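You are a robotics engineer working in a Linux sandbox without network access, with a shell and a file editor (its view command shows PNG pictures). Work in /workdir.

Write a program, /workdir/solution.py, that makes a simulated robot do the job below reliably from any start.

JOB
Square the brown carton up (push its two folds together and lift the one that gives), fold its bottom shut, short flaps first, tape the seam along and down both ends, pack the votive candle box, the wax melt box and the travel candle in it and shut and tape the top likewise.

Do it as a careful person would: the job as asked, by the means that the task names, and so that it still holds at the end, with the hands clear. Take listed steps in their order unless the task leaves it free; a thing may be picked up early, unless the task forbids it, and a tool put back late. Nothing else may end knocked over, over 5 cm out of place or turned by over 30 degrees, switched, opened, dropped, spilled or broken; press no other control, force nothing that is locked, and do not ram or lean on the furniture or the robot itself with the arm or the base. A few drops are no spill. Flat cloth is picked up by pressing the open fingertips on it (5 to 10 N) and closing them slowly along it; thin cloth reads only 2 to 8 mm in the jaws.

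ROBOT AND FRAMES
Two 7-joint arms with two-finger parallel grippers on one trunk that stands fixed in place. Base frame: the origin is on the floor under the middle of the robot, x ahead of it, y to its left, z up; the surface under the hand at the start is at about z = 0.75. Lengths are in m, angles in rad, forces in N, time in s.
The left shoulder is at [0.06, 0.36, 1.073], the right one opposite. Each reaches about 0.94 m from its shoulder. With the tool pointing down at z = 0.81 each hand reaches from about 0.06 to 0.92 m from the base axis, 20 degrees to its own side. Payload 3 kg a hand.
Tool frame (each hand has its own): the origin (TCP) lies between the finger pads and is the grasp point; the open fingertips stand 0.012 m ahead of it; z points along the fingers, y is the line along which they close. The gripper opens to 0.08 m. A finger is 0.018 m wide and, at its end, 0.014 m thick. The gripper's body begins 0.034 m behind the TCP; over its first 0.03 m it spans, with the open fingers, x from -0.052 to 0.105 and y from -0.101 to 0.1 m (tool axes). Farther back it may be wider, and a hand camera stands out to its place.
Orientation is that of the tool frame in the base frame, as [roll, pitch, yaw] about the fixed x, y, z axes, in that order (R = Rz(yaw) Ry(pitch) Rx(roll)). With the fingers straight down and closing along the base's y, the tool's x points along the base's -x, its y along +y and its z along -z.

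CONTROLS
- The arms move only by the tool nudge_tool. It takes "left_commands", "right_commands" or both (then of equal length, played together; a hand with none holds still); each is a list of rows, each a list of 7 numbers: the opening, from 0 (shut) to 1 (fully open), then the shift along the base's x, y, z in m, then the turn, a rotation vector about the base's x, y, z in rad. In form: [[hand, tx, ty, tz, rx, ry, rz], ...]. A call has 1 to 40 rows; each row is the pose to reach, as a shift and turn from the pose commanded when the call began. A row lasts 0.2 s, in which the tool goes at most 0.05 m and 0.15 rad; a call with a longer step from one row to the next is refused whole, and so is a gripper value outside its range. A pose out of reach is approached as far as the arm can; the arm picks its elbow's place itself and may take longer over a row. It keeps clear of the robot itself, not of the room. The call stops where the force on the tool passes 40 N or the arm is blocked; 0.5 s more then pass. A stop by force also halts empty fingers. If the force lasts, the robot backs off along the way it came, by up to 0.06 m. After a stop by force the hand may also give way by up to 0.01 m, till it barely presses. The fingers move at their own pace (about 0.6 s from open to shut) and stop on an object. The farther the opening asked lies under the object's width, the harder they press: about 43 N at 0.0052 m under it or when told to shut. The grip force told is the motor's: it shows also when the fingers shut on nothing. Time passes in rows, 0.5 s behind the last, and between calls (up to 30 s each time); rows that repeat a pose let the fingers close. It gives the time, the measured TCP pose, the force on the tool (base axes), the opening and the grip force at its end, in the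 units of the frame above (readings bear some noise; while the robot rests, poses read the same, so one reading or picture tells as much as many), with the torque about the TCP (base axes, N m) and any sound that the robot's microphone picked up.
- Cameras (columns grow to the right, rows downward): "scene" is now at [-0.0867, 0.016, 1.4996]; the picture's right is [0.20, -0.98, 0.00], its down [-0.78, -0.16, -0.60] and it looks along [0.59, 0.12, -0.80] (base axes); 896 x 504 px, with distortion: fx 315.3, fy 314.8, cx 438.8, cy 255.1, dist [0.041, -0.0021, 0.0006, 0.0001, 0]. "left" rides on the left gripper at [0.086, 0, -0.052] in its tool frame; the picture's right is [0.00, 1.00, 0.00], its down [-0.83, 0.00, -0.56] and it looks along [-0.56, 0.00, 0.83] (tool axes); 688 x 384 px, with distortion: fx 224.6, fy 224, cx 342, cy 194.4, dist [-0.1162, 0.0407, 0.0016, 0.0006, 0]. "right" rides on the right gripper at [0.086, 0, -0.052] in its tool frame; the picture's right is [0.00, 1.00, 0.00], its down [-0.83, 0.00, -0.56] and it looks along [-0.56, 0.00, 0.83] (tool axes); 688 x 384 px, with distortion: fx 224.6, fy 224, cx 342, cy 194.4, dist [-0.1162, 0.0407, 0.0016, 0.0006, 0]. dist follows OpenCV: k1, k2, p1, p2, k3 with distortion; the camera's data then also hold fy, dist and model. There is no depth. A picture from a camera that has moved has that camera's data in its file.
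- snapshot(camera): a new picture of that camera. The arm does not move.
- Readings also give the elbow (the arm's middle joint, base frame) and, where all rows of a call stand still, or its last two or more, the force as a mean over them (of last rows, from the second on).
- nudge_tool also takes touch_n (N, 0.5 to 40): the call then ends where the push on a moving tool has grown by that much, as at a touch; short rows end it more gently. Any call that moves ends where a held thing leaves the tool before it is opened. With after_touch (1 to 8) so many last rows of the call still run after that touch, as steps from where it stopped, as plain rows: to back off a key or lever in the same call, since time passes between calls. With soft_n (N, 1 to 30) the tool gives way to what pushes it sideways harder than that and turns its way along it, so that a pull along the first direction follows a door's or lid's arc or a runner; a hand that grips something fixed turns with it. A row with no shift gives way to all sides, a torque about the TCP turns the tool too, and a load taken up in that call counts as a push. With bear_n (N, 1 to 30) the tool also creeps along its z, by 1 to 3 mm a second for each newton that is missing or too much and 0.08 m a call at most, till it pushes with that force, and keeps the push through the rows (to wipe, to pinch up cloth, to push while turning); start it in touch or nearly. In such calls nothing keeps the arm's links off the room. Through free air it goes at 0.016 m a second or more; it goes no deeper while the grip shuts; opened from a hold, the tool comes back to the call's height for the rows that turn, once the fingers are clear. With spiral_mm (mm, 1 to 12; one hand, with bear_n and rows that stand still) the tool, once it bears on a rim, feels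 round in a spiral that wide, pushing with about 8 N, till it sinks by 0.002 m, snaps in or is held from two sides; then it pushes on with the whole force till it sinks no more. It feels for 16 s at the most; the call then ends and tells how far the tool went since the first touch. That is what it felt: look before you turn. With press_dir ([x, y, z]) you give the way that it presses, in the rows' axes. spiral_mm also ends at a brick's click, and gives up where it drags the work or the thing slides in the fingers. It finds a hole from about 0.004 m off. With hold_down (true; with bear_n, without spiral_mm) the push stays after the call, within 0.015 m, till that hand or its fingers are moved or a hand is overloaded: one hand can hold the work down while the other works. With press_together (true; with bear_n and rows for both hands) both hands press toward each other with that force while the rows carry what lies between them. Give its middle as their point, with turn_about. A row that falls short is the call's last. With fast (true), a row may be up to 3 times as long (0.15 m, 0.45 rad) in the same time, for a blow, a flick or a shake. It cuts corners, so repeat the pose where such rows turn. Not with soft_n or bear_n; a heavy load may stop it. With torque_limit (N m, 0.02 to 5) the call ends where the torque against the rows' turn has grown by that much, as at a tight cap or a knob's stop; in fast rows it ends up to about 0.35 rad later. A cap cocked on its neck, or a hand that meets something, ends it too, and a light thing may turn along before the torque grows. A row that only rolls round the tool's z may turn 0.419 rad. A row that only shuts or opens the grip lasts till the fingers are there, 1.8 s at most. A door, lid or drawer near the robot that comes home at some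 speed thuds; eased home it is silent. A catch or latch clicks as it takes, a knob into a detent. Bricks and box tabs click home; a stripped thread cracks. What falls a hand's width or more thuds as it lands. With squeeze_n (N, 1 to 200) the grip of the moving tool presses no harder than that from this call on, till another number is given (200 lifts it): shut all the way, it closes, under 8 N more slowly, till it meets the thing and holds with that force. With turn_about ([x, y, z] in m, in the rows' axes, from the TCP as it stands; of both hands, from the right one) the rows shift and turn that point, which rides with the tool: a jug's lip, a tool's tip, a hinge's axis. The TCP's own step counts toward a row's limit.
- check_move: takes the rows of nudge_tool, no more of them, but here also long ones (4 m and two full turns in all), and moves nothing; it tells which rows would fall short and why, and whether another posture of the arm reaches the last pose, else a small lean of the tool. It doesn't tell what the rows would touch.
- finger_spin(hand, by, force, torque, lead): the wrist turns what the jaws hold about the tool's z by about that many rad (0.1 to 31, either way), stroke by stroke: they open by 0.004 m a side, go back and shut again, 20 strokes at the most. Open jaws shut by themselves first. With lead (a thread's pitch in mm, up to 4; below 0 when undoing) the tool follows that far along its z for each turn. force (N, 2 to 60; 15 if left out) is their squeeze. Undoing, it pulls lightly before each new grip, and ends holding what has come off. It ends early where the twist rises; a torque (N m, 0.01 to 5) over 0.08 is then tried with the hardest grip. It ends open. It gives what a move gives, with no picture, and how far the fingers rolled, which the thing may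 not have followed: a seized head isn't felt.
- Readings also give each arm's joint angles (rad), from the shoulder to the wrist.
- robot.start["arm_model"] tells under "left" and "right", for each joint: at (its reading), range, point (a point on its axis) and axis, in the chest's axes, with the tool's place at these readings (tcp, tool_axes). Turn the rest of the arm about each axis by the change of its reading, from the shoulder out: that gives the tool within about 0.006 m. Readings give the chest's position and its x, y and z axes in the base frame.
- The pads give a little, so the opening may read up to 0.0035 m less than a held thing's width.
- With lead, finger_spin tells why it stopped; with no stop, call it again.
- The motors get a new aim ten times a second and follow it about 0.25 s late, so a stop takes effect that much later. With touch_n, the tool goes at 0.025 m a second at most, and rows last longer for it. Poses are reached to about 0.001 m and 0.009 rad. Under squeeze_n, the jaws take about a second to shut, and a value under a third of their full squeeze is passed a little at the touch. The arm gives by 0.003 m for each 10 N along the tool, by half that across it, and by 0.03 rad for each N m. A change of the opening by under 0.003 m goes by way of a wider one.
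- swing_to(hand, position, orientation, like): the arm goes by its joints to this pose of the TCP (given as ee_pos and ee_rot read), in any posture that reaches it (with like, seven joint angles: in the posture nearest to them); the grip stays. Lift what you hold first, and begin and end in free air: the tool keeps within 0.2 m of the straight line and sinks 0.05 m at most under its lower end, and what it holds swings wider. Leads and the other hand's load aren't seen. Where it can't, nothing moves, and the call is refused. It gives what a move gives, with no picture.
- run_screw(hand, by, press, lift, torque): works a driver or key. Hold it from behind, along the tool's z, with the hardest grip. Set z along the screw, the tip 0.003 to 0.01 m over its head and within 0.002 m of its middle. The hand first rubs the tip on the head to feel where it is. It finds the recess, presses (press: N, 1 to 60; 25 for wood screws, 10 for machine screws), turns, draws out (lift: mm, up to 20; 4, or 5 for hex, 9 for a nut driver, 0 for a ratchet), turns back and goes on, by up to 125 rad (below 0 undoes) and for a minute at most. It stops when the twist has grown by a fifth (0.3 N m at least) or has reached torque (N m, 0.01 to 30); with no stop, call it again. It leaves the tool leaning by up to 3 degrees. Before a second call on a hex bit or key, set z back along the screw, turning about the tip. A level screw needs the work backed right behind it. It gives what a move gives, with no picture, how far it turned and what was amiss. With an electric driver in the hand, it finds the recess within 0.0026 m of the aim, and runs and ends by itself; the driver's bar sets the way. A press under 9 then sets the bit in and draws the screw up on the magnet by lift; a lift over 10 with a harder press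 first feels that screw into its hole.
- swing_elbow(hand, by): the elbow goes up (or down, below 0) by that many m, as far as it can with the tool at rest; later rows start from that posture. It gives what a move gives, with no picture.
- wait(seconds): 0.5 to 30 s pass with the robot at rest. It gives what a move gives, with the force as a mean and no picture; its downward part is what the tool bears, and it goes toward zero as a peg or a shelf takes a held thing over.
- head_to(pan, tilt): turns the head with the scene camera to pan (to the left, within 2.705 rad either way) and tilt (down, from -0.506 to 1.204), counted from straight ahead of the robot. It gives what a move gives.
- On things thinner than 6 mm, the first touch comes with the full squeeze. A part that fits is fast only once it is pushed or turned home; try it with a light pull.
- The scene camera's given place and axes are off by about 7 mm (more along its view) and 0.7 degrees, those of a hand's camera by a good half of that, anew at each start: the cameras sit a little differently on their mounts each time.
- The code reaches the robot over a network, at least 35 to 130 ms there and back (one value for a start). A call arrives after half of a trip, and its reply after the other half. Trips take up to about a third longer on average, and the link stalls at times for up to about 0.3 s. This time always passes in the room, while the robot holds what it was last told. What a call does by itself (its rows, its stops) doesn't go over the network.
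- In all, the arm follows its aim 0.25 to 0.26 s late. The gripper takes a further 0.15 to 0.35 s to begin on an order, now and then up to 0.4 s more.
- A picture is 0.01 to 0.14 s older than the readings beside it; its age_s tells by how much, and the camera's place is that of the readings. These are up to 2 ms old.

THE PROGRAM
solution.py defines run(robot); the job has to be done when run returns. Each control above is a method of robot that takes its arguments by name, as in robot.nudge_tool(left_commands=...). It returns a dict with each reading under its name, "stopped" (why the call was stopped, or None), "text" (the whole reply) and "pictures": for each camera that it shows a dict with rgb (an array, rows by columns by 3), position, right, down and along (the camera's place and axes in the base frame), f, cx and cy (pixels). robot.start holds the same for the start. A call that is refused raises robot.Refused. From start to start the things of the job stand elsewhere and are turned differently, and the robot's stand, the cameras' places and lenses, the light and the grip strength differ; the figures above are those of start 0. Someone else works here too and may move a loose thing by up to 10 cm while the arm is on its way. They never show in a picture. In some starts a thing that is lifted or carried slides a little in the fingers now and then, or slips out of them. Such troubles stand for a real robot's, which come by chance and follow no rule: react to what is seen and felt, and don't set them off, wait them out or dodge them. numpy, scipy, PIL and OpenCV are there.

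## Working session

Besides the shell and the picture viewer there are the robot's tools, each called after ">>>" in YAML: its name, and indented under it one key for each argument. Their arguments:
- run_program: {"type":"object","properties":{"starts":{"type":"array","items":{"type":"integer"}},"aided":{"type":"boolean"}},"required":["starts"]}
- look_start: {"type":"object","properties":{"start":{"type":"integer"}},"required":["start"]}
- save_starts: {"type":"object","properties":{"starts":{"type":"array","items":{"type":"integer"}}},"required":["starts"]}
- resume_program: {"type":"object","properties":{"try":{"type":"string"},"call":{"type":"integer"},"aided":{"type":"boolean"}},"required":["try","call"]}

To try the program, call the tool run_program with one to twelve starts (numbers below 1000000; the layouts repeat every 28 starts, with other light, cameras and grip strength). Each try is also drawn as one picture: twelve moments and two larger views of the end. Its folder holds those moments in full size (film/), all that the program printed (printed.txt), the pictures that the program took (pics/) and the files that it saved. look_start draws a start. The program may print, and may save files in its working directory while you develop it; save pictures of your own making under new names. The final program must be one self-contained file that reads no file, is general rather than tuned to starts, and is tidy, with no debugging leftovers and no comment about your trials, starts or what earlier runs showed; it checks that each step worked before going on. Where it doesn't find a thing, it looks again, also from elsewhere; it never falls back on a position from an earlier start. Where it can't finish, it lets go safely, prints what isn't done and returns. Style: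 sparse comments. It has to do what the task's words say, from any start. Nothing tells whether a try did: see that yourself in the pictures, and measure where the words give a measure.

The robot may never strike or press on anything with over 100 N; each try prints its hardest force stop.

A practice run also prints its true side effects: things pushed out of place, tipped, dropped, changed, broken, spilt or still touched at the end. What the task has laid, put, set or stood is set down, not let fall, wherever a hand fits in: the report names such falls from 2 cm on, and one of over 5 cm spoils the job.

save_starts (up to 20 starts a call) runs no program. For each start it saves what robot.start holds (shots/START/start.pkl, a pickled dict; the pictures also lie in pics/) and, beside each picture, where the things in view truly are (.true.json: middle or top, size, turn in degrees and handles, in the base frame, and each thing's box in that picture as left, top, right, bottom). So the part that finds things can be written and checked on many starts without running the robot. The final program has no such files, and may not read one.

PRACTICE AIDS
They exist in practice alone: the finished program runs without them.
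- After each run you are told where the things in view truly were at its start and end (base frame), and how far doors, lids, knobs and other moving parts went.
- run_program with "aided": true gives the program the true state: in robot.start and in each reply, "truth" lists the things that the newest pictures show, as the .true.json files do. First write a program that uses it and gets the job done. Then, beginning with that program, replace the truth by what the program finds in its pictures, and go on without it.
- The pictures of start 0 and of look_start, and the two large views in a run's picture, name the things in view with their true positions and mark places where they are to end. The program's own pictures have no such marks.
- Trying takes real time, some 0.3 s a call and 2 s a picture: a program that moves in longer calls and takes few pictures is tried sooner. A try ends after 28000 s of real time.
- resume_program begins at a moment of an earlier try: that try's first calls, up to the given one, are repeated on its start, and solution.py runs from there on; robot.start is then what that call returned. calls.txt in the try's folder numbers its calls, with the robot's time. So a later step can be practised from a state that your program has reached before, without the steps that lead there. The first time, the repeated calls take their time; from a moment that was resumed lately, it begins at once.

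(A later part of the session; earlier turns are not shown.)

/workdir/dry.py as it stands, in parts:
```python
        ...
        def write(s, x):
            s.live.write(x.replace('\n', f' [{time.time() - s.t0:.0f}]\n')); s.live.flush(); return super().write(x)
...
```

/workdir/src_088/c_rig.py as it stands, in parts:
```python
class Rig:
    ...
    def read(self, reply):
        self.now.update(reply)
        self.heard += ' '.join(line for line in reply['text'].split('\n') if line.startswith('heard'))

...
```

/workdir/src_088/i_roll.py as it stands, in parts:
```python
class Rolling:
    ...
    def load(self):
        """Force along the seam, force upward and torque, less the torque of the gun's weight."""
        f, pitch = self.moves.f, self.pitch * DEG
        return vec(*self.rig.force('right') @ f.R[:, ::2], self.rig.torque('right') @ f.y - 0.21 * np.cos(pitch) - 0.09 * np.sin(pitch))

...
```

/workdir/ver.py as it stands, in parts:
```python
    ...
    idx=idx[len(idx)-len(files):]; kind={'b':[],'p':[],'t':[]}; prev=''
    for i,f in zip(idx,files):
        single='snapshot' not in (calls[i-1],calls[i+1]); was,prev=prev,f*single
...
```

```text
truly, at the end (base frame, m): brown carton middle [0.404, -0.031, 0.8], turned -175.0 degrees; red tape gun middle [0.557, -0.199, 0.779], turned 5.0 degrees; brown carton back top flap middle [0.389, 0.076, 0.848], turned to 90.2 degrees (shut 90.0, open 0.0); brown carton right top flap middle [0.329, 0.037, 0.844], turned to 89.8 degrees (shut 90.0, open 0.0); advent candle middle [0.505, -0.415, 0.808], turned 90.0 degrees; advent candle middle [0.45, -0.415, 0.808], turned 90.0 degrees; brown carton front top flap middle [0.401, 0.005, 0.848], turned to 90.2 degrees (shut 90.0, open 0.0); brown carton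 left top flap middle [0.461, 0.044, 0.844], turned to 89.8 degrees (shut 90.0, open 0.0); brown carton back wall middle [0.386, 0.112, 0.8], turned to 92.7 degrees (shut 90.0, open 0.0); advent candle middle [0.395, -0.415, 0.808], turned 90.0 degrees; candle block middle [0.45, -0.415, 0.765], turned -90.0 degrees; brown carton right wall middle [0.294, 0.032, 0.8], turned to 87.3 degrees (shut 90.0, open 0.0); brown carton left wall middle [0.497, 0.049, 0.8], turned to 87.3 degrees (shut 90.0, open 0.0); carton leaflet middle [0.695, 0.122, 0.883], turned -93.0 degrees
truly, parts that move: brown carton back top flap turns from 90 (shut) to 0 (open) degrees: 0 at the start, -93.3 to 90.3 on the way, 90.2 at the end; brown carton front top flap turns from 90 (shut) to 0 (open) degrees: 0 at the start, -92.9 to 90.4 on the way, 90.2 at the end; brown carton left top flap turns from 90 (shut) to 0 (open) degrees: 0 at the start, 0 to 103.9 on the way, 89.8 at the end; brown carton left bottom flap turns from 90 (shut) to 0 (open) degrees: 0 at the start, 0 to 105.6 on the way, 89.7 at the end; brown carton back wall turns from 90 (shut) to 0 (open) degrees: 178 at the start, 45 to 178 on the way, 92.7 at the end; brown carton right wall turns from 90 (shut) to 0 (open) degrees: 2 at the start, 2 to 89.6 on the way, 87.3 at the end; brown carton left wall turns from 90 (shut) to 0 (open) degrees: 2 at the start, 2 to 135 on the way, 87.3 at the end; brown carton front bottom flap turns from 90 (shut) to 0 (open) degrees: 0 at the start, -1.7 to 90.4 on the way, 90 at the end
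Trouble in square: stopped in row 18 (right hand): the force on the tool changed by as much as was asked; the commanded pose now lies on the row's line, as far along as the tool got
Trouble in lay_gun: stopped in row 20 (right hand): the force on the tool changed by as much as was asked; the commanded pose now lies on the row's line, as far along as the tool got

start 140: the program ran to its end; ended at 885 s after 614 calls; force stops 0; side effects: none; picture: runs/090_start140/film.png
truly, at the start (base frame, m): votive candle box middle [0.505, 0.366, 0.77], turned 33.0 degrees; brown carton inside top [0.488, 0.113, 0.823], turned -104.0 degrees; wax melt box middle [0.345, 0.382, 0.764], turned 22.0 degrees; travel candle middle [0.616, 0.303, 0.77], turned -166.0 degrees; brown carton back wall middle [0.495, -0.033, 0.761], turned to 178.0 degrees (shut 90.0, open 0.0); brown carton back top flap middle [0.576, -0.054, 0.761], turned to 0.0 degrees (shut 90.0, open 0.0); brown carton back bottom flap middle [0.414, -0.012, 0.761], turned to 0.0 degrees (shut 90.0, open 0.0); brown carton front top flap middle [0.61, 0.082, 0.752], turned to 0.0 degrees (shut 90.0, open 0.0); brown carton left wall middle [0.537, 0.132, 0.758], turned to 2.0 degrees (shut 90.0, open 0.0); brown carton left top flap middle [0.614, 0.112, 0.758], turned to 0.0 degrees (shut 90.0, open 0.0); brown carton front bottom flap middle [0.448, 0.123, 0.752], turned to 0.0 degrees (shut 90.0, open 0.0); carton leaflet middle [0.758, 0.035, 0.883], turned -92.0 degrees; brown carton left bottom flap middle [0.459, 0.151, 0.758], turned to 0.0 degrees (shut 90.0, open 0.0); red tape gun middle [0.439, -0.211, 0.779], turned -1.0 degrees
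truly, at the end (base frame, m): brown carton middle [0.443, 0.173, 0.8], turned 3.0 degrees; brown carton left top flap middle [0.384, 0.099, 0.844], turned to 89.8 degrees (shut 90.0, open 0.0); brown carton front top flap middle [0.445, 0.137, 0.848], turned to 90.2 degrees (shut 90.0, open 0.0); brown carton back top flap middle [0.455, 0.066, 0.848], turned to 90.0 degrees (shut 90.0, open 0.0); brown carton left wall middle [0.348, 0.096, 0.8], turned to 87.4 degrees (shut 90.0, open 0.0); brown carton right top flap middle [0.516, 0.104, 0.844], turned to 89.8 degrees (shut 90.0, open 0.0); brown carton back wall middle [0.457, 0.03, 0.8], turned to 92.6 degrees (shut 90.0, open 0.0); red tape gun middle [0.442, -0.209, 0.779], turned -1.0 degrees
truly, parts that move: brown carton back wall turns from 90 (shut) to 0 (open) degrees: 178 at the start, 45 to 178 on the way, 92.6 at the end; brown carton back top flap turns from 90 (shut) to 0 (open) degrees: 0 at the start, -93.2 to 90.4 on the way, 90 at the end; brown carton back bottom flap turns from 90 (shut) to 0 (open) degrees: 0 at the start, -1.7 to 90.4 on the way, 90 at the end; brown carton front top flap turns from 90 (shut) to 0 (open) degrees: 0 at the start, -94.3 to 90.3 on the way, 90.2 at the end; brown carton left wall turns from 90 (shut) to 0 (open) degrees: 2 at the start, 2 to 135 on the way, 87.4 at the end; brown carton left top flap turns from 90 (shut) to 0 (open) degrees: 0 at the start, 0 to 102.1 on the way, 89.8 at the end; brown carton front bottom flap turns from 90 (shut) to 0 (open) degrees: 0 at the start, -1.3 to 90.3 on the way, 90 at the end; brown carton left bottom flap turns from 90 (shut) to 0 (open) degrees: 0 at the start, 0 to 105.4 on the way, 89.7 at the end

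start 141: the program ran to its end; ended at 900 s after 593 calls; force stops 0; side effects: none; picture: runs/090_start141/film.png
truly, at the start (base frame, m): votive candle box middle [0.607, 0.507, 0.77], turned -119.0 degrees; brown carton inside top [0.448, 0.186, 0.823], turned -107.0 degrees; wax melt box middle [0.657, 0.396, 0.764], turned 9.0 degrees; travel candle middle [0.491, 0.347, 0.77], turned -142.0 degrees; brown carton back top flap middle [0.526, 0.015, 0.761], turned to 0.0 degrees (shut 90.0, open 0.0); carton leaflet middle [0.865, 0.124, 0.883], turned -87.0 degrees; red tape gun middle [0.541, -0.163, 0.779], turned -7.0 degrees; brown carton front top flap middle [0.568, 0.149, 0.752], turned to 0.0 degrees (shut 90.0, open 0.0); brown carton left top flap middle [0.573, 0.179, 0.758], turned to 0.0 degrees (shut 90.0, open 0.0); brown carton left bottom flap middle [0.421, 0.226, 0.758], turned to 0.0 degrees (shut 90.0, open 0.0); brown carton back wall middle [0.446, 0.04, 0.761], turned to 178.0 degrees (shut 90.0, open 0.0); brown carton front bottom flap middle [0.408, 0.199, 0.752], turned to 0.0 degrees (shut 90.0, open 0.0); brown carton left wall middle [0.497, 0.203, 0.758], turned to 2.0 degrees (shut 90.0, open 0.0); brown carton back bottom flap middle [0.366, 0.065, 0.761], turned to 0.0 degrees (shut 90.0, open 0.0)
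truly, at the end (base frame, m): brown carton middle [0.521, 0.016, 0.8], turned -177.0 degrees; brown carton right top flap middle [0.448, 0.085, 0.844], turned to 89.9 degrees (shut 90.0, open 0.0); brown carton back top flap middle [0.509, 0.123, 0.848], turned to 90.2 degrees (shut 90.0, open 0.0); brown carton front top flap middle [0.519, 0.051, 0.848], turned to 90.2 degrees (shut 90.0, open 0.0); brown carton right wall middle [0.412, 0.081, 0.8], turned to 87.4 degrees (shut 90.0, open 0.0); brown carton left top flap middle [0.58, 0.089, 0.844], turned to 89.9 degrees (shut 90.0, open 0.0); brown carton back wall middle [0.507, 0.159, 0.8], turned to 92.6 degrees (shut 90.0, open 0.0); red tape gun middle [0.546, -0.163, 0.779], turned -7.0 degrees
truly, parts that move: brown carton back top flap turns from 90 (shut) to 0 (open) degrees: 0 at the start, -93.7 to 90.3 on the way, 90.2 at the end; brown carton front top flap turns from 90 (shut) to 0 (open) degrees: 0 at the start, -92.2 to 90.4 on the way, 90.2 at the end; brown carton left top flap turns from 90 (shut) to 0 (open) degrees: 0 at the start, -0.1 to 103.6 on the way, 89.9 at the end; brown carton left bottom flap turns from 90 (shut) to 0 (open) degrees: 0 at the start, 0 to 105.6 on the way, 89.7 at the end; brown carton back wall turns from 90 (shut) to 0 (open) degrees: 178 at the start, 45 to 178 on the way, 92.6 at the end; brown carton front bottom flap turns from 90 (shut) to 0 (open) degrees: 0 at the start, -1.7 to 90.3 on the way, 90 at the end; brown carton left wall turns from 90 (shut) to 0 (open) degrees: 2 at the start, 2 to 135 on the way, 87.4 at the end; brown carton back bottom flap turns from 90 (shut) to 0 (open) degrees: 0 at the start, -1.5 to 90.3 on the way, 90 at the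 end

start 142: the program ran to its end; ended at 904 s after 621 calls; force stops 0; side effects: none; picture: runs/090_start142/film.png
truly, at the start (base frame, m): brown carton middle [0.464, 0.122, 0.752], turned -76.0 degrees; votive candle box middle [0.482, 0.327, 0.77], turned 9.0 degrees; brown carton inside top [0.423, 0.111, 0.823], turned -76.0 degrees; wax melt box middle [0.617, 0.438, 0.764], turned -42.0 degrees; travel candle middle [0.752, 0.474, 0.77], turned -82.0 degrees; brown carton back wall middle [0.498, -0.014, 0.761], turned to 178.0 degrees (shut 90.0, open 0.0); brown carton left wall middle [0.457, 0.151, 0.758], turned to 2.0 degrees (shut 90.0, open 0.0); brown carton back top flap middle [0.579, 0.006, 0.761], turned to 0.0 degrees (shut 90.0, open 0.0); brown carton back bottom flap middle [0.417, -0.034, 0.761], turned to 0.0 degrees (shut 90.0, open 0.0); brown carton front top flap middle [0.545, 0.142, 0.752], turned to 0.0 degrees (shut 90.0, open 0.0); brown carton left top flap middle [0.534, 0.17, 0.758], turned to 0.0 degrees (shut 90.0, open 0.0); brown carton front bottom flap middle [0.383, 0.101, 0.752], turned to 0.0 degrees (shut 90.0, open 0.0); brown carton left bottom flap middle [0.379, 0.131, 0.758], turned to 0.0 degrees (shut 90.0, open 0.0); red tape gun middle [0.591, -0.153, 0.779], turned 8.0 degrees
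truly, at the end (base frame, m): brown carton middle [0.502, -0.004, 0.8], turned -176.0 degrees; brown carton right top flap middle [0.427, 0.065, 0.844], turned to 89.8 degrees (shut 90.0, open 0.0); brown carton back top flap middle [0.488, 0.103, 0.848], turned to 90.2 degrees (shut 90.0, open 0.0); brown carton front top flap middle [0.499, 0.032, 0.848], turned to 90.2 degrees (shut 90.0, open 0.0); brown carton right wall middle [0.392, 0.061, 0.8], turned to 87.3 degrees (shut 90.0, open 0.0); brown carton left top flap middle [0.56, 0.07, 0.844], turned to 89.8 degrees (shut 90.0, open 0.0); brown carton back wall middle [0.486, 0.139, 0.8], turned to 92.7 degrees (shut 90.0, open 0.0); red tape gun middle [0.593, -0.17, 0.779], turned 8.0 degrees
truly, parts that move: brown carton back wall turns from 90 (shut) to 0 (open) degrees: 178 at the start, 45 to 178 on the way, 92.7 at the end; brown carton left wall turns from 90 (shut) to 0 (open) degrees: 2 at the start, 2 to 135.1 on the way, 87.3 at the end; brown carton back top flap turns from 90 (shut) to 0 (open) degrees: 0 at the start, -93.2 to 90.3 on the way, 90.2 at the end; brown carton back bottom flap turns from 90 (shut) to 0 (open) degrees: 0 at the start, -1.3 to 90.3 on the way, 90 at the end; brown carton front top flap turns from 90 (shut) to 0 (open) degrees: 0 at the start, -93.1 to 90.4 on the way, 90.2 at the end; brown carton left top flap turns from 90 (shut) to 0 (open) degrees: 0 at the start, 0 to 102.9 on the way, 89.8 at the end; brown carton front bottom flap turns from 90 (shut) to 0 (open) degrees: 0 at the start, -1.7 to 90.4 on the way, 90 at the end; brown carton left bottom flap turns from 90 (shut) to 0 (open) degrees: 0 at the start, 0 to 105.5 on the way, 89.7 at the end

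start 143: the program ran to its end; ended at 1220 s after 748 calls; force stops 0; side effects: none; picture: runs/090_start143/film.png
truly, at the start (base frame, m): votive candle box middle [0.69, -0.083, 0.77], turned 49.0 degrees; brown carton inside top [0.652, -0.237, 0.823], turned -149.0 degrees; wax melt box middle [0.84, -0.074, 0.764], turned -21.0 degrees; travel candle middle [0.868, -0.179, 0.77], turned -136.0 degrees; brown carton right bottom flap middle [0.487, -0.292, 0.754], turned to -0.0 degrees (shut 90.0, open 0.0); brown carton back bottom flap middle [0.511, -0.273, 0.761], turned to 0.0 degrees (shut 90.0, open 0.0); brown carton back wall middle [0.554, -0.345, 0.761], turned to 178.0 degrees (shut 90.0, open 0.0); brown carton back top flap middle [0.597, -0.417, 0.761], turned to 0.0 degrees (shut 90.0, open 0.0); brown carton left bottom flap middle [0.659, -0.189, 0.758], turned to 0.0 degrees (shut 90.0, open 0.0); brown carton front bottom flap middle [0.631, -0.201, 0.752], turned to 0.0 degrees (shut 90.0, open 0.0); brown carton left wall middle [0.7, -0.258, 0.758], turned to 2.0 degrees (shut 90.0, open 0.0); red tape gun middle [0.467, -0.668, 0.779], turned -48.0 degrees
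truly, at the end (base frame, m): brown carton middle [0.513, -0.438, 0.8], turned -151.0 degrees; brown carton right top flap middle [0.417, -0.408, 0.844], turned to 89.8 degrees (shut 90.0, open 0.0); brown carton back top flap middle [0.456, -0.347, 0.848], turned to 90.1 degrees (shut 90.0, open 0.0); brown carton front top flap middle [0.496, -0.407, 0.848], turned to 90.2 degrees (shut 90.0, open 0.0); brown carton right wall middle [0.387, -0.426, 0.8], turned to 87.3 degrees (shut 90.0, open 0.0); brown carton left top flap middle [0.535, -0.347, 0.844], turned to 89.8 degrees (shut 90.0, open 0.0); brown carton back wall middle [0.439, -0.316, 0.8], turned to 92.7 degrees (shut 90.0, open 0.0); brown carton left wall middle [0.565, -0.328, 0.8], turned to 87.3 degrees (shut 90.0, open 0.0); red tape gun middle [0.468, -0.67, 0.779], turned -48.0 degrees; advent candle middle [0.198, -0.714, 0.808], turned 45.0 degrees; advent candle middle [0.237, -0.753, 0.808], turned 45.0 degrees; advent candle middle [0.276, -0.792, 0.808], turned 45.0 degrees
truly, parts that move: brown carton right bottom flap turns from 90 (shut) to 0 (open) degrees: -0 at the start, -0 to 106.3 on the way, 89.7 at the end; brown carton back bottom flap turns from 90 (shut) to 0 (open) degrees: 0 at the start, -1.5 to 90.3 on the way, 90 at the end; brown carton back wall turns from 90 (shut) to 0 (open) degrees: 178 at the start, 45 to 178 on the way, 92.7 at the end; brown carton back top flap turns from 90 (shut) to 0 (open) degrees: 0 at the start, -92.2 to 90.3 on the way, 90.1 at the end; brown carton left bottom flap turns from 90 (shut) to 0 (open) degrees: 0 at the start, 0 to 104.7 on the way, 89.7 at the end; brown carton front bottom flap turns from 90 (shut) to 0 (open) degrees: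 0 at the start, -1.7 to 90.4 on the way, 90 at the end; brown carton left wall turns from 90 (shut) to 0 (open) degrees: 2 at the start, 2 to 135.1 on the way, 87.3 at the end; brown carton front top flap turns from 90 (shut) to 0 (open) degrees: 0 at the start, -93.3 to 90.4 on the way, 90.2 at the end
Trouble in seal: there is no clear way for the left arm

start 144: the program ran to its end; ended at 924 s after 665 calls; force stops 0; side effects: none; picture: runs/090_start144/film.png
truly, at the start (base frame, m): brown carton middle [0.587, 0.207, 0.752], turned 8.0 degrees; votive candle box middle [0.61, 0.389, 0.77], turned 157.0 degrees; brown carton inside top [0.593, 0.165, 0.823], turned 8.0 degrees; wax melt box middle [0.5, 0.371, 0.764], turned -123.0 degrees; travel candle middle [0.832, 0.422, 0.77], turned -133.0 degrees; red tape gun middle [0.662, -0.098, 0.779], turned -3.0 degrees; brown carton back bottom flap middle [0.737, 0.143, 0.761], turned to 0.0 degrees (shut 90.0, open 0.0); brown carton front bottom flap middle [0.599, 0.123, 0.752], turned to 0.0 degrees (shut 90.0, open 0.0); brown carton left bottom flap middle [0.568, 0.123, 0.758], turned to 0.0 degrees (shut 90.0, open 0.0); brown carton back wall middle [0.726, 0.226, 0.761], turned to 178.0 degrees (shut 90.0, open 0.0); carton leaflet middle [0.978, 0.101, 0.883], turned -81.0 degrees; brown carton left wall middle [0.557, 0.202, 0.758], turned to 2.0 degrees (shut 90.0, open 0.0); brown carton left top flap middle [0.546, 0.282, 0.758], turned to 0.0 degrees (shut 90.0, open 0.0); brown carton back top flap middle [0.714, 0.309, 0.761], turned to 0.0 degrees (shut 90.0, open 0.0); brown carton front top flap middle [0.575, 0.29, 0.752], turned to 0.0 degrees (shut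 90.0, open 0.0); advent candle middle [0.705, -0.415, 0.808], turned 90.0 degrees
truly, at the end (base frame, m): brown carton middle [0.592, 0.013, 0.8], turned -176.0 degrees; brown carton right top flap middle [0.518, 0.081, 0.844], turned to 89.9 degrees (shut 90.0, open 0.0); brown carton back top flap middle [0.578, 0.12, 0.848], turned to 90.2 degrees (shut 90.0, open 0.0); brown carton front top flap middle [0.589, 0.049, 0.848], turned to 90.2 degrees (shut 90.0, open 0.0); brown carton right wall middle [0.482, 0.077, 0.8], turned to 87.3 degrees (shut 90.0, open 0.0); brown carton left top flap middle [0.65, 0.088, 0.844], turned to 89.8 degrees (shut 90.0, open 0.0); brown carton back wall middle [0.576, 0.156, 0.8], turned to 92.7 degrees (shut 90.0, open 0.0); brown carton left wall middle [0.685, 0.092, 0.8], turned to 87.3 degrees (shut 90.0, open 0.0); red tape gun middle [0.661, -0.104, 0.779], turned -3.0 degrees
truly, parts that move: brown carton back bottom flap turns from 90 (shut) to 0 (open) degrees: 0 at the start, -1.5 to 90.3 on the way, 90 at the end; brown carton front bottom flap turns from 90 (shut) to 0 (open) degrees: 0 at the start, -1.7 to 90.4 on the way, 90 at the end; brown carton left bottom flap turns from 90 (shut) to 0 (open) degrees: 0 at the start, 0 to 105.3 on the way, 89.7 at the end; brown carton back wall turns from 90 (shut) to 0 (open) degrees: 178 at the start, 45 to 178 on the way, 92.7 at the end; brown carton left wall turns from 90 (shut) to 0 (open) degrees: 2 at the start, 2 to 135 on the way, 87.3 at the end; brown carton left top flap turns from 90 (shut) to 0 (open) degrees: 0 at the start, 0 to 104 on the way, 89.8 at the end; brown carton back top flap turns from 90 (shut) to 0 (open) degrees: 0 at the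 start, -92.9 to 90.3 on the way, 90.2 at the end; brown carton front top flap turns from 90 (shut) to 0 (open) degrees: 0 at the start, -93.7 to 90.4 on the way, 90.2 at the end

start 148: the program ran to its end; ended at 921 s after 660 calls; force stops 0; side effects: none; picture: runs/090_start148/film.png
truly, at the start (base frame, m): votive candle box middle [0.524, 0.444, 0.77], turned -107.0 degrees; brown carton inside top [0.643, 0.209, 0.823], turned -121.0 degrees; wax melt box middle [0.766, 0.359, 0.764], turned 40.0 degrees; travel candle middle [0.729, 0.481, 0.77], turned -144.0 degrees; brown carton back top flap middle [0.68, 0.024, 0.761], turned to 0.0 degrees (shut 90.0, open 0.0); brown carton back wall middle [0.608, 0.067, 0.761], turned to 178.0 degrees (shut 90.0, open 0.0); red tape gun middle [0.659, -0.163, 0.779], turned 5.0 degrees; brown carton back bottom flap middle [0.536, 0.11, 0.761], turned to 0.0 degrees (shut 90.0, open 0.0); brown carton front top flap middle [0.752, 0.145, 0.752], turned to 0.0 degrees (shut 90.0, open 0.0); brown carton left top flap middle [0.764, 0.172, 0.758], turned to 0.0 degrees (shut 90.0, open 0.0); brown carton left wall middle [0.695, 0.213, 0.758], turned to 2.0 degrees (shut 90.0, open 0.0); brown carton front bottom flap middle [0.607, 0.23, 0.752], turned to 0.0 degrees (shut 90.0, open 0.0); brown carton left bottom flap middle [0.626, 0.254, 0.758], turned to 0.0 degrees (shut 90.0, open 0.0)
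truly, at the end (base frame, m): brown carton middle [0.593, -0.02, 0.8], turned -176.0 degrees; brown carton right top flap middle [0.519, 0.048, 0.844], turned to 89.8 degrees (shut 90.0, open 0.0); brown carton back top flap middle [0.579, 0.087, 0.848], turned to 90.2 degrees (shut 90.0, open 0.0); brown carton front top flap middle [0.591, 0.016, 0.848], turned to 90.2 degrees (shut 90.0, open 0.0); brown carton right wall middle [0.483, 0.044, 0.8], turned to 87.3 degrees (shut 90.0, open 0.0); brown carton left top flap middle [0.651, 0.055, 0.844], turned to 89.8 degrees (shut 90.0, open 0.0); brown carton back wall middle [0.576, 0.123, 0.8], turned to 92.7 degrees (shut 90.0, open 0.0); red tape gun middle [0.661, -0.162, 0.779], turned 5.0 degrees
truly, parts that move: brown carton back top flap turns from 90 (shut) to 0 (open) degrees: 0 at the start, -92.4 to 90.3 on the way, 90.2 at the end; brown carton back wall turns from 90 (shut) to 0 (open) degrees: 178 at the start, 45 to 178 on the way, 92.7 at the end; brown carton back bottom flap turns from 90 (shut) to 0 (open) degrees: 0 at the start, -1.5 to 90.3 on the way, 89.9 at the end; brown carton front top flap turns from 90 (shut) to 0 (open) degrees: 0 at the start, -93 to 90.4 on the way, 90.2 at the end; brown carton left top flap turns from 90 (shut) to 0 (open) degrees: 0 at the start, 0 to 102.9 on the way, 89.8 at the end; brown carton left wall turns from 90 (shut) to 0 (open) degrees: 2 at the start, 2 to 135 on the way, 87.3 at the end; brown carton front bottom flap turns from 90 (shut) to 0 (open) degrees: 0 at the start, -1.6 to 90.4 on the way, 90 at the end; brown carton left bottom flap turns from 90 (shut) to 0 (open) degrees: 0 at the start, 0 to 104.9 on the way, 89.7 at the end
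Trouble in pack: the left hand cannot reach its place

start 149: the program ran to its end; ended at 1020 s after 643 calls; force stops 0; side effects: none; picture: runs/090_start149/film.png
truly, at the start (base frame, m): votive candle box middle [0.43, 0.395, 0.77], turned 58.0 degrees; brown carton inside top [0.398, 0.16, 0.823], turned -90.0 degrees; wax melt box middle [0.338, 0.453, 0.764], turned 93.0 degrees; travel candle middle [0.626, 0.402, 0.77], turned 110.0 degrees; brown carton back wall middle [0.44, 0.02, 0.761], turned to 178.0 degrees (shut 90.0, open 0.0); brown carton back bottom flap middle [0.356, 0.02, 0.761], turned to 0.0 degrees (shut 90.0, open 0.0); brown carton back top flap middle [0.524, 0.02, 0.761], turned to 0.0 degrees (shut 90.0, open 0.0); brown carton front bottom flap middle [0.356, 0.16, 0.752], turned to 0.0 degrees (shut 90.0, open 0.0); brown carton left wall middle [0.44, 0.19, 0.758], turned to 2.0 degrees (shut 90.0, open 0.0); brown carton left bottom flap middle [0.36, 0.19, 0.758], turned to 0.0 degrees (shut 90.0, open 0.0); brown carton front top flap middle [0.524, 0.16, 0.752], turned to 0.0 degrees (shut 90.0, open 0.0); brown carton left top flap middle [0.52, 0.19, 0.758], turned to 0.0 degrees (shut 90.0, open 0.0); red tape gun middle [0.459, -0.213, 0.779], turned 5.0 degrees; carton leaflet middle [0.769, 0.09, 0.883], turned -90.0 degrees
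truly, at the end (base frame, m): brown carton middle [0.464, 0.172, 0.8], turned 2.0 degrees; red tape gun middle [0.461, -0.214, 0.779], turned 5.0 degrees; brown carton front top flap middle [0.465, 0.136, 0.848], turned to 90.2 degrees (shut 90.0, open 0.0); brown carton right top flap middle [0.536, 0.101, 0.844], turned to 89.8 degrees (shut 90.0, open 0.0); brown carton left top flap middle [0.403, 0.1, 0.844], turned to 89.8 degrees (shut 90.0, open 0.0); advent candle middle [0.45, -0.465, 0.808], turned 90.0 degrees; brown carton back top flap middle [0.474, 0.064, 0.848], turned to 90.0 degrees (shut 90.0, open 0.0); advent candle middle [0.395, -0.465, 0.808], turned 90.0 degrees; advent candle middle [0.505, -0.465, 0.808], turned 90.0 degrees; brown carton back wall middle [0.474, 0.029, 0.8], turned to 92.6 degrees (shut 90.0, open 0.0); candle block middle [0.45, -0.465, 0.765], turned -90.0 degrees; brown carton right wall middle [0.571, 0.103, 0.8], turned to 87.4 degrees (shut 90.0, open 0.0); brown carton left wall middle [0.368, 0.097, 0.8], turned to 87.4 degrees (shut 90.0, open 0.0); carton leaflet middle [0.769, 0.09, 0.883], turned -90.0 degrees
truly, parts that move: brown carton back wall turns from 90 (shut) to 0 (open) degrees: 178 at the start, 45 to 178 on the way, 92.6 at the end; brown carton back bottom flap turns from 90 (shut) to 0 (open) degrees: 0 at the start, -1.8 to 90.4 on the way, 90 at the end; brown carton back top flap turns from 90 (shut) to 0 (open) degrees: 0 at the start, -93.6 to 90.4 on the way, 90 at the end; brown carton front bottom flap turns from 90 (shut) to 0 (open) degrees: 0 at the start, -1.4 to 90.3 on the way, 90 at the end; brown carton left wall turns from 90 (shut) to 0 (open) degrees: 2 at the start,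 2 to 135 on the way, 87.4 at the end; brown carton left bottom flap turns from 90 (shut) to 0 (open) degrees: 0 at the start, 0 to 106.3 on the way, 89.7 at the end; brown carton front top flap turns from 90 (shut) to 0 (open) degrees: 0 at the start, -93.8 to 90.3 on the way, 90.2 at the end; brown carton left top flap turns from 90 (shut) to 0 (open) degrees: 0 at the start, 0 to 101.4 on the way, 89.8 at the end
Trouble in square: there is no clear way for the left arm
Trouble in lay_gun: the tape gun slipped out

start 150: the program ran to its end; ended at 1017 s after 671 calls; force stops 0; side effects: none; picture: runs/090_start150/film.png
truly, at the start (base frame, m): votive candle box middle [0.482, 0.477, 0.77], turned 93.0 degrees; brown carton inside top [0.427, 0.28, 0.823], turned -89.0 degrees; wax melt box middle [0.411, 0.637, 0.764], turned 116.0 degrees; travel candle middle [0.563, 0.586, 0.77], turned 147.0 degrees; brown carton back wall middle [0.472, 0.141, 0.761], turned to 178.0 degrees (shut 90.0, open 0.0); brown carton back top flap middle [0.556, 0.142, 0.761], turned to 0.0 degrees (shut 90.0, open 0.0); red tape gun middle [0.444, -0.112, 0.779], turned -3.0 degrees; brown carton back bottom flap middle [0.388, 0.139, 0.761], turned to 0.0 degrees (shut 90.0, open 0.0); carton leaflet middle [0.7, 0.195, 0.883], turned -88.0 degrees; brown carton front top flap middle [0.553, 0.282, 0.752], turned to 0.0 degrees (shut 90.0, open 0.0); brown carton front bottom flap middle [0.386, 0.279, 0.752], turned to 0.0 degrees (shut 90.0, open 0.0); brown carton left wall middle [0.469, 0.311, 0.758], turned to 2.0 degrees (shut 90.0, open 0.0); brown carton left top flap middle [0.549, 0.312, 0.758], turned to 0.0 degrees (shut 90.0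, open 0.0); brown carton left bottom flap middle [0.389, 0.31, 0.758], turned to 0.0 degrees (shut 90.0, open 0.0); advent candle middle [0.505, -0.315, 0.808], turned 90.0 degrees; advent candle middle [0.45, -0.315, 0.808], turned 90.0 degrees
truly, at the end (base frame, m): brown carton middle [0.394, 0.168, 0.8], turned 5.0 degrees; brown carton left top flap middle [0.337, 0.093, 0.844], turned to 89.8 degrees (shut 90.0, open 0.0); brown carton front top flap middle [0.397, 0.132, 0.848], turned to 90.1 degrees (shut 90.0, open 0.0); brown carton back top flap middle [0.409, 0.061, 0.848], turned to 90.0 degrees (shut 90.0, open 0.0); brown carton left wall middle [0.301, 0.088, 0.8], turned to 87.3 degrees (shut 90.0, open 0.0); brown carton right top flap middle [0.469, 0.1, 0.844], turned to 89.8 degrees (shut 90.0, open 0.0); brown carton back wall middle [0.412, 0.025, 0.8], turned to 92.7 degrees (shut 90.0, open 0.0); red tape gun middle [0.446, -0.113, 0.779], turned -4.0 degrees; carton leaflet middle [0.7, 0.195, 0.883], turned -88.0 degrees
truly, parts that move: brown carton back wall turns from 90 (shut) to 0 (open) degrees: 178 at the start, 45 to 178 on the way, 92.7 at the end; brown carton back top flap turns from 90 (shut) to 0 (open) degrees: 0 at the start, -92.9 to 90.4 on the way, 90 at the end; brown carton back bottom flap turns from 90 (shut) to 0 (open) degrees: 0 at the start, -1.7 to 90.4 on the way, 90 at the end; brown carton front top flap turns from 90 (shut) to 0 (open) degrees: 0 at the start, -94.1 to 90.3 on the way, 90.1 at the end; brown carton front bottom flap turns from 90 (shut) to 0 (open) degrees: 0 at the start, -1.5 to 90.3 on the way, 90 at the end; brown carton left wall turns from 90 (shut) to 0 (open) degrees: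 2 at the start, 2 to 135 on the way, 87.3 at the end; brown carton left top flap turns from 90 (shut) to 0 (open) degrees: 0 at the start, -0.2 to 101.7 on the way, 89.8 at the end; brown carton left bottom flap turns from 90 (shut) to 0 (open) degrees: 0 at the start, 0 to 105.7 on the way, 89.7 at the end
```

```bash
cd /workdir && cp solution.py final_090.py && cp -r src src_090 && python ver.py 090 && cmp solution.py runs/090_start150/solution.py && echo same && grep -nE "open\(|pickle|truth|DEV|import os|start [0-9]" solution.py | head
```

```text
same
```

View /workdir/v/a.png

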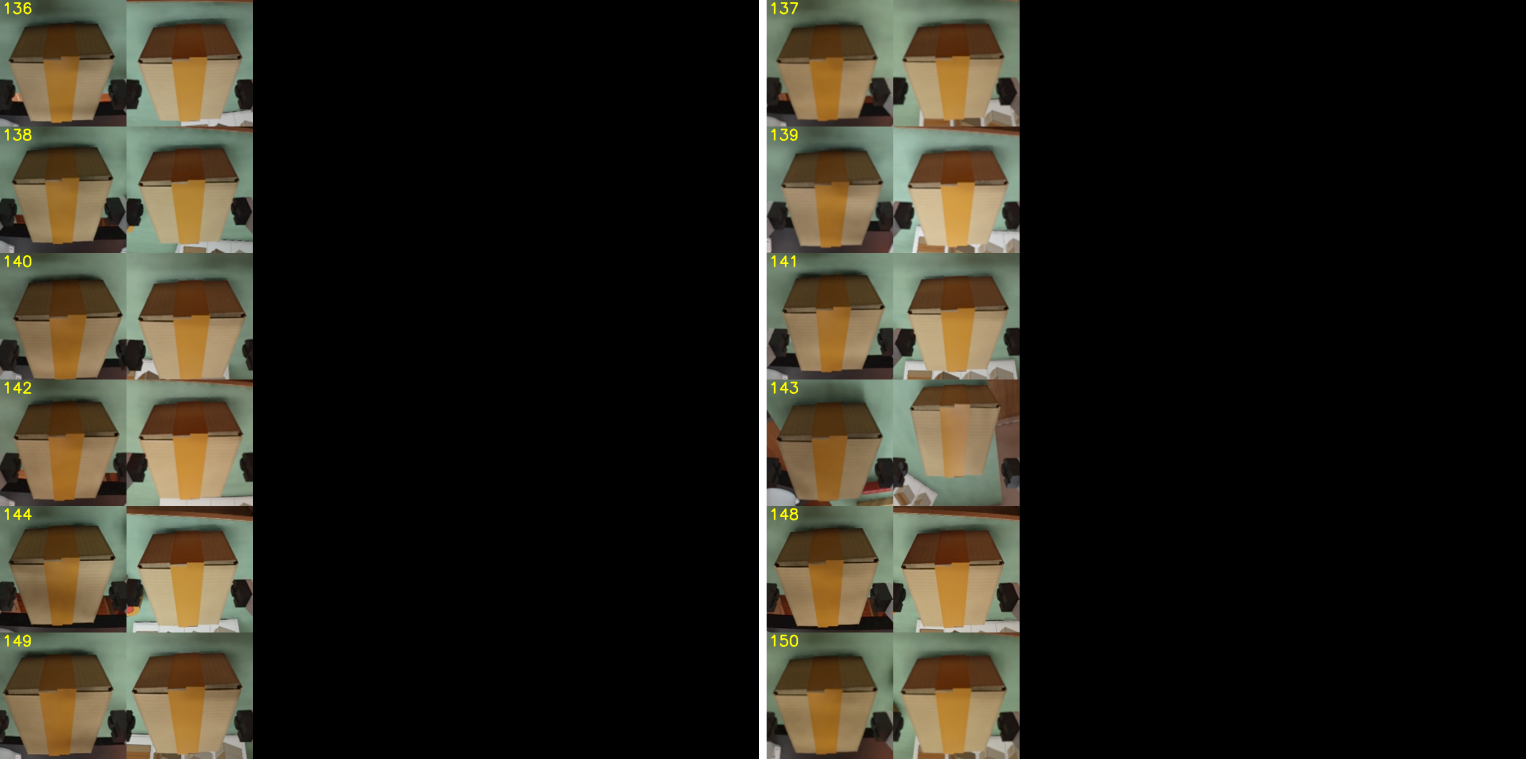

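```bash
cd /workdir && python - <<'EOF'
s=open('ver.py').read()
a=s.index("    for i,f in zip(idx,files):"); b=s.index("    ims=[]")
s=s[:a]+'''    J=lambda f: json.load(open(f[:-4]+'.json'))
    for k,(i,f) in enumerate(zip(idx,files)):
        if 'scene' in f or 'snapshot' in (calls[i-1],calls[i+1]): continue
        j=J(f)
        if not (abs(j['along'][2]+0.83)<0.03 and abs(j['right'][2])<0.05 and j['position'][2]>0.95): continue
        if 'scene' in files[k-1] and np.linalg.norm(np.subtract(J(files[k-2])['position'],j['position']))<0.005: kind['p'].append(f)
        else: kind['t' if kind['p'] else 'b'].append(f)
'''+s[b:]
open('ver.py','w').write(s)
EOF
python ver.py 090
```

```text
(no output)
```

View /workdir/v/a.png

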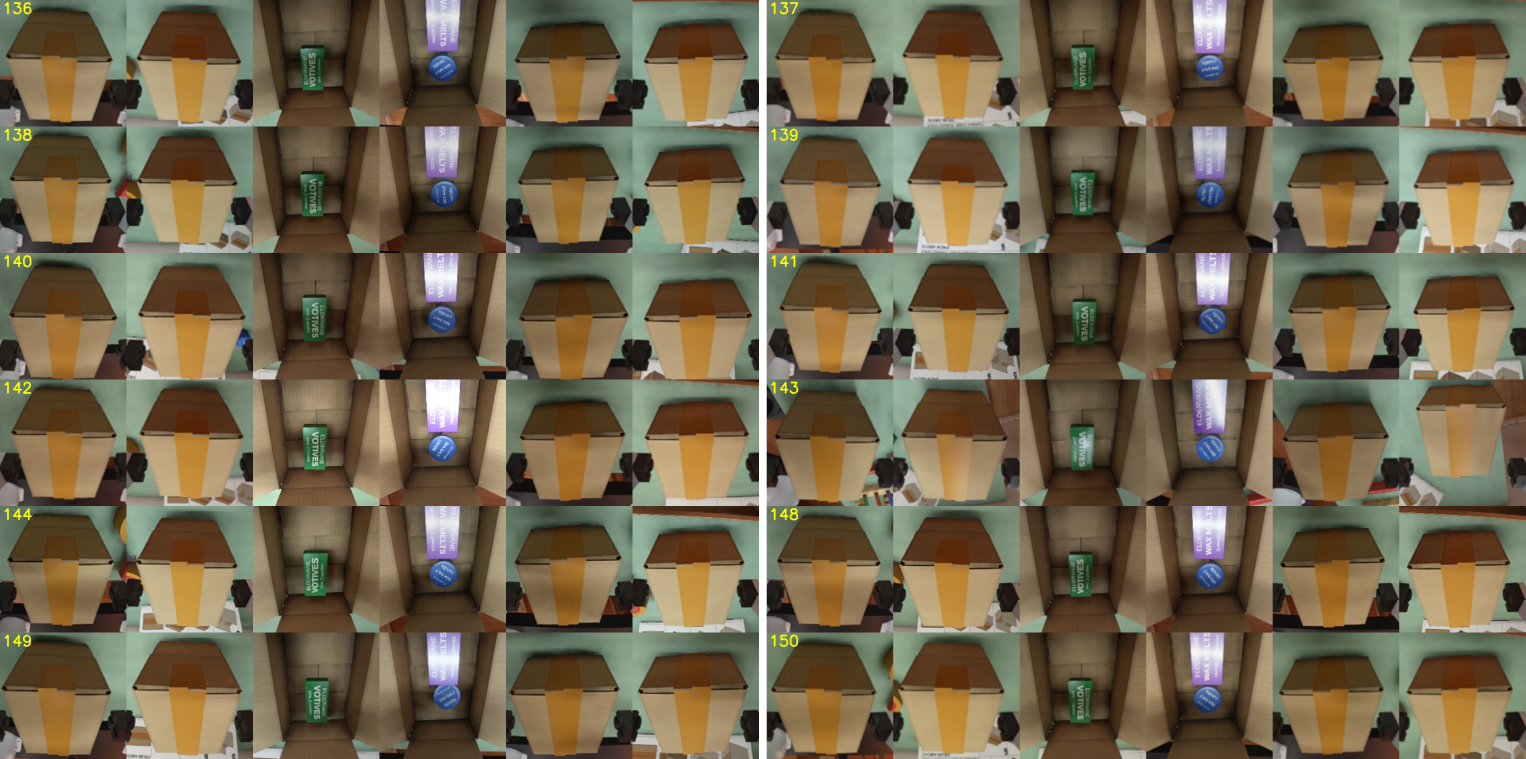

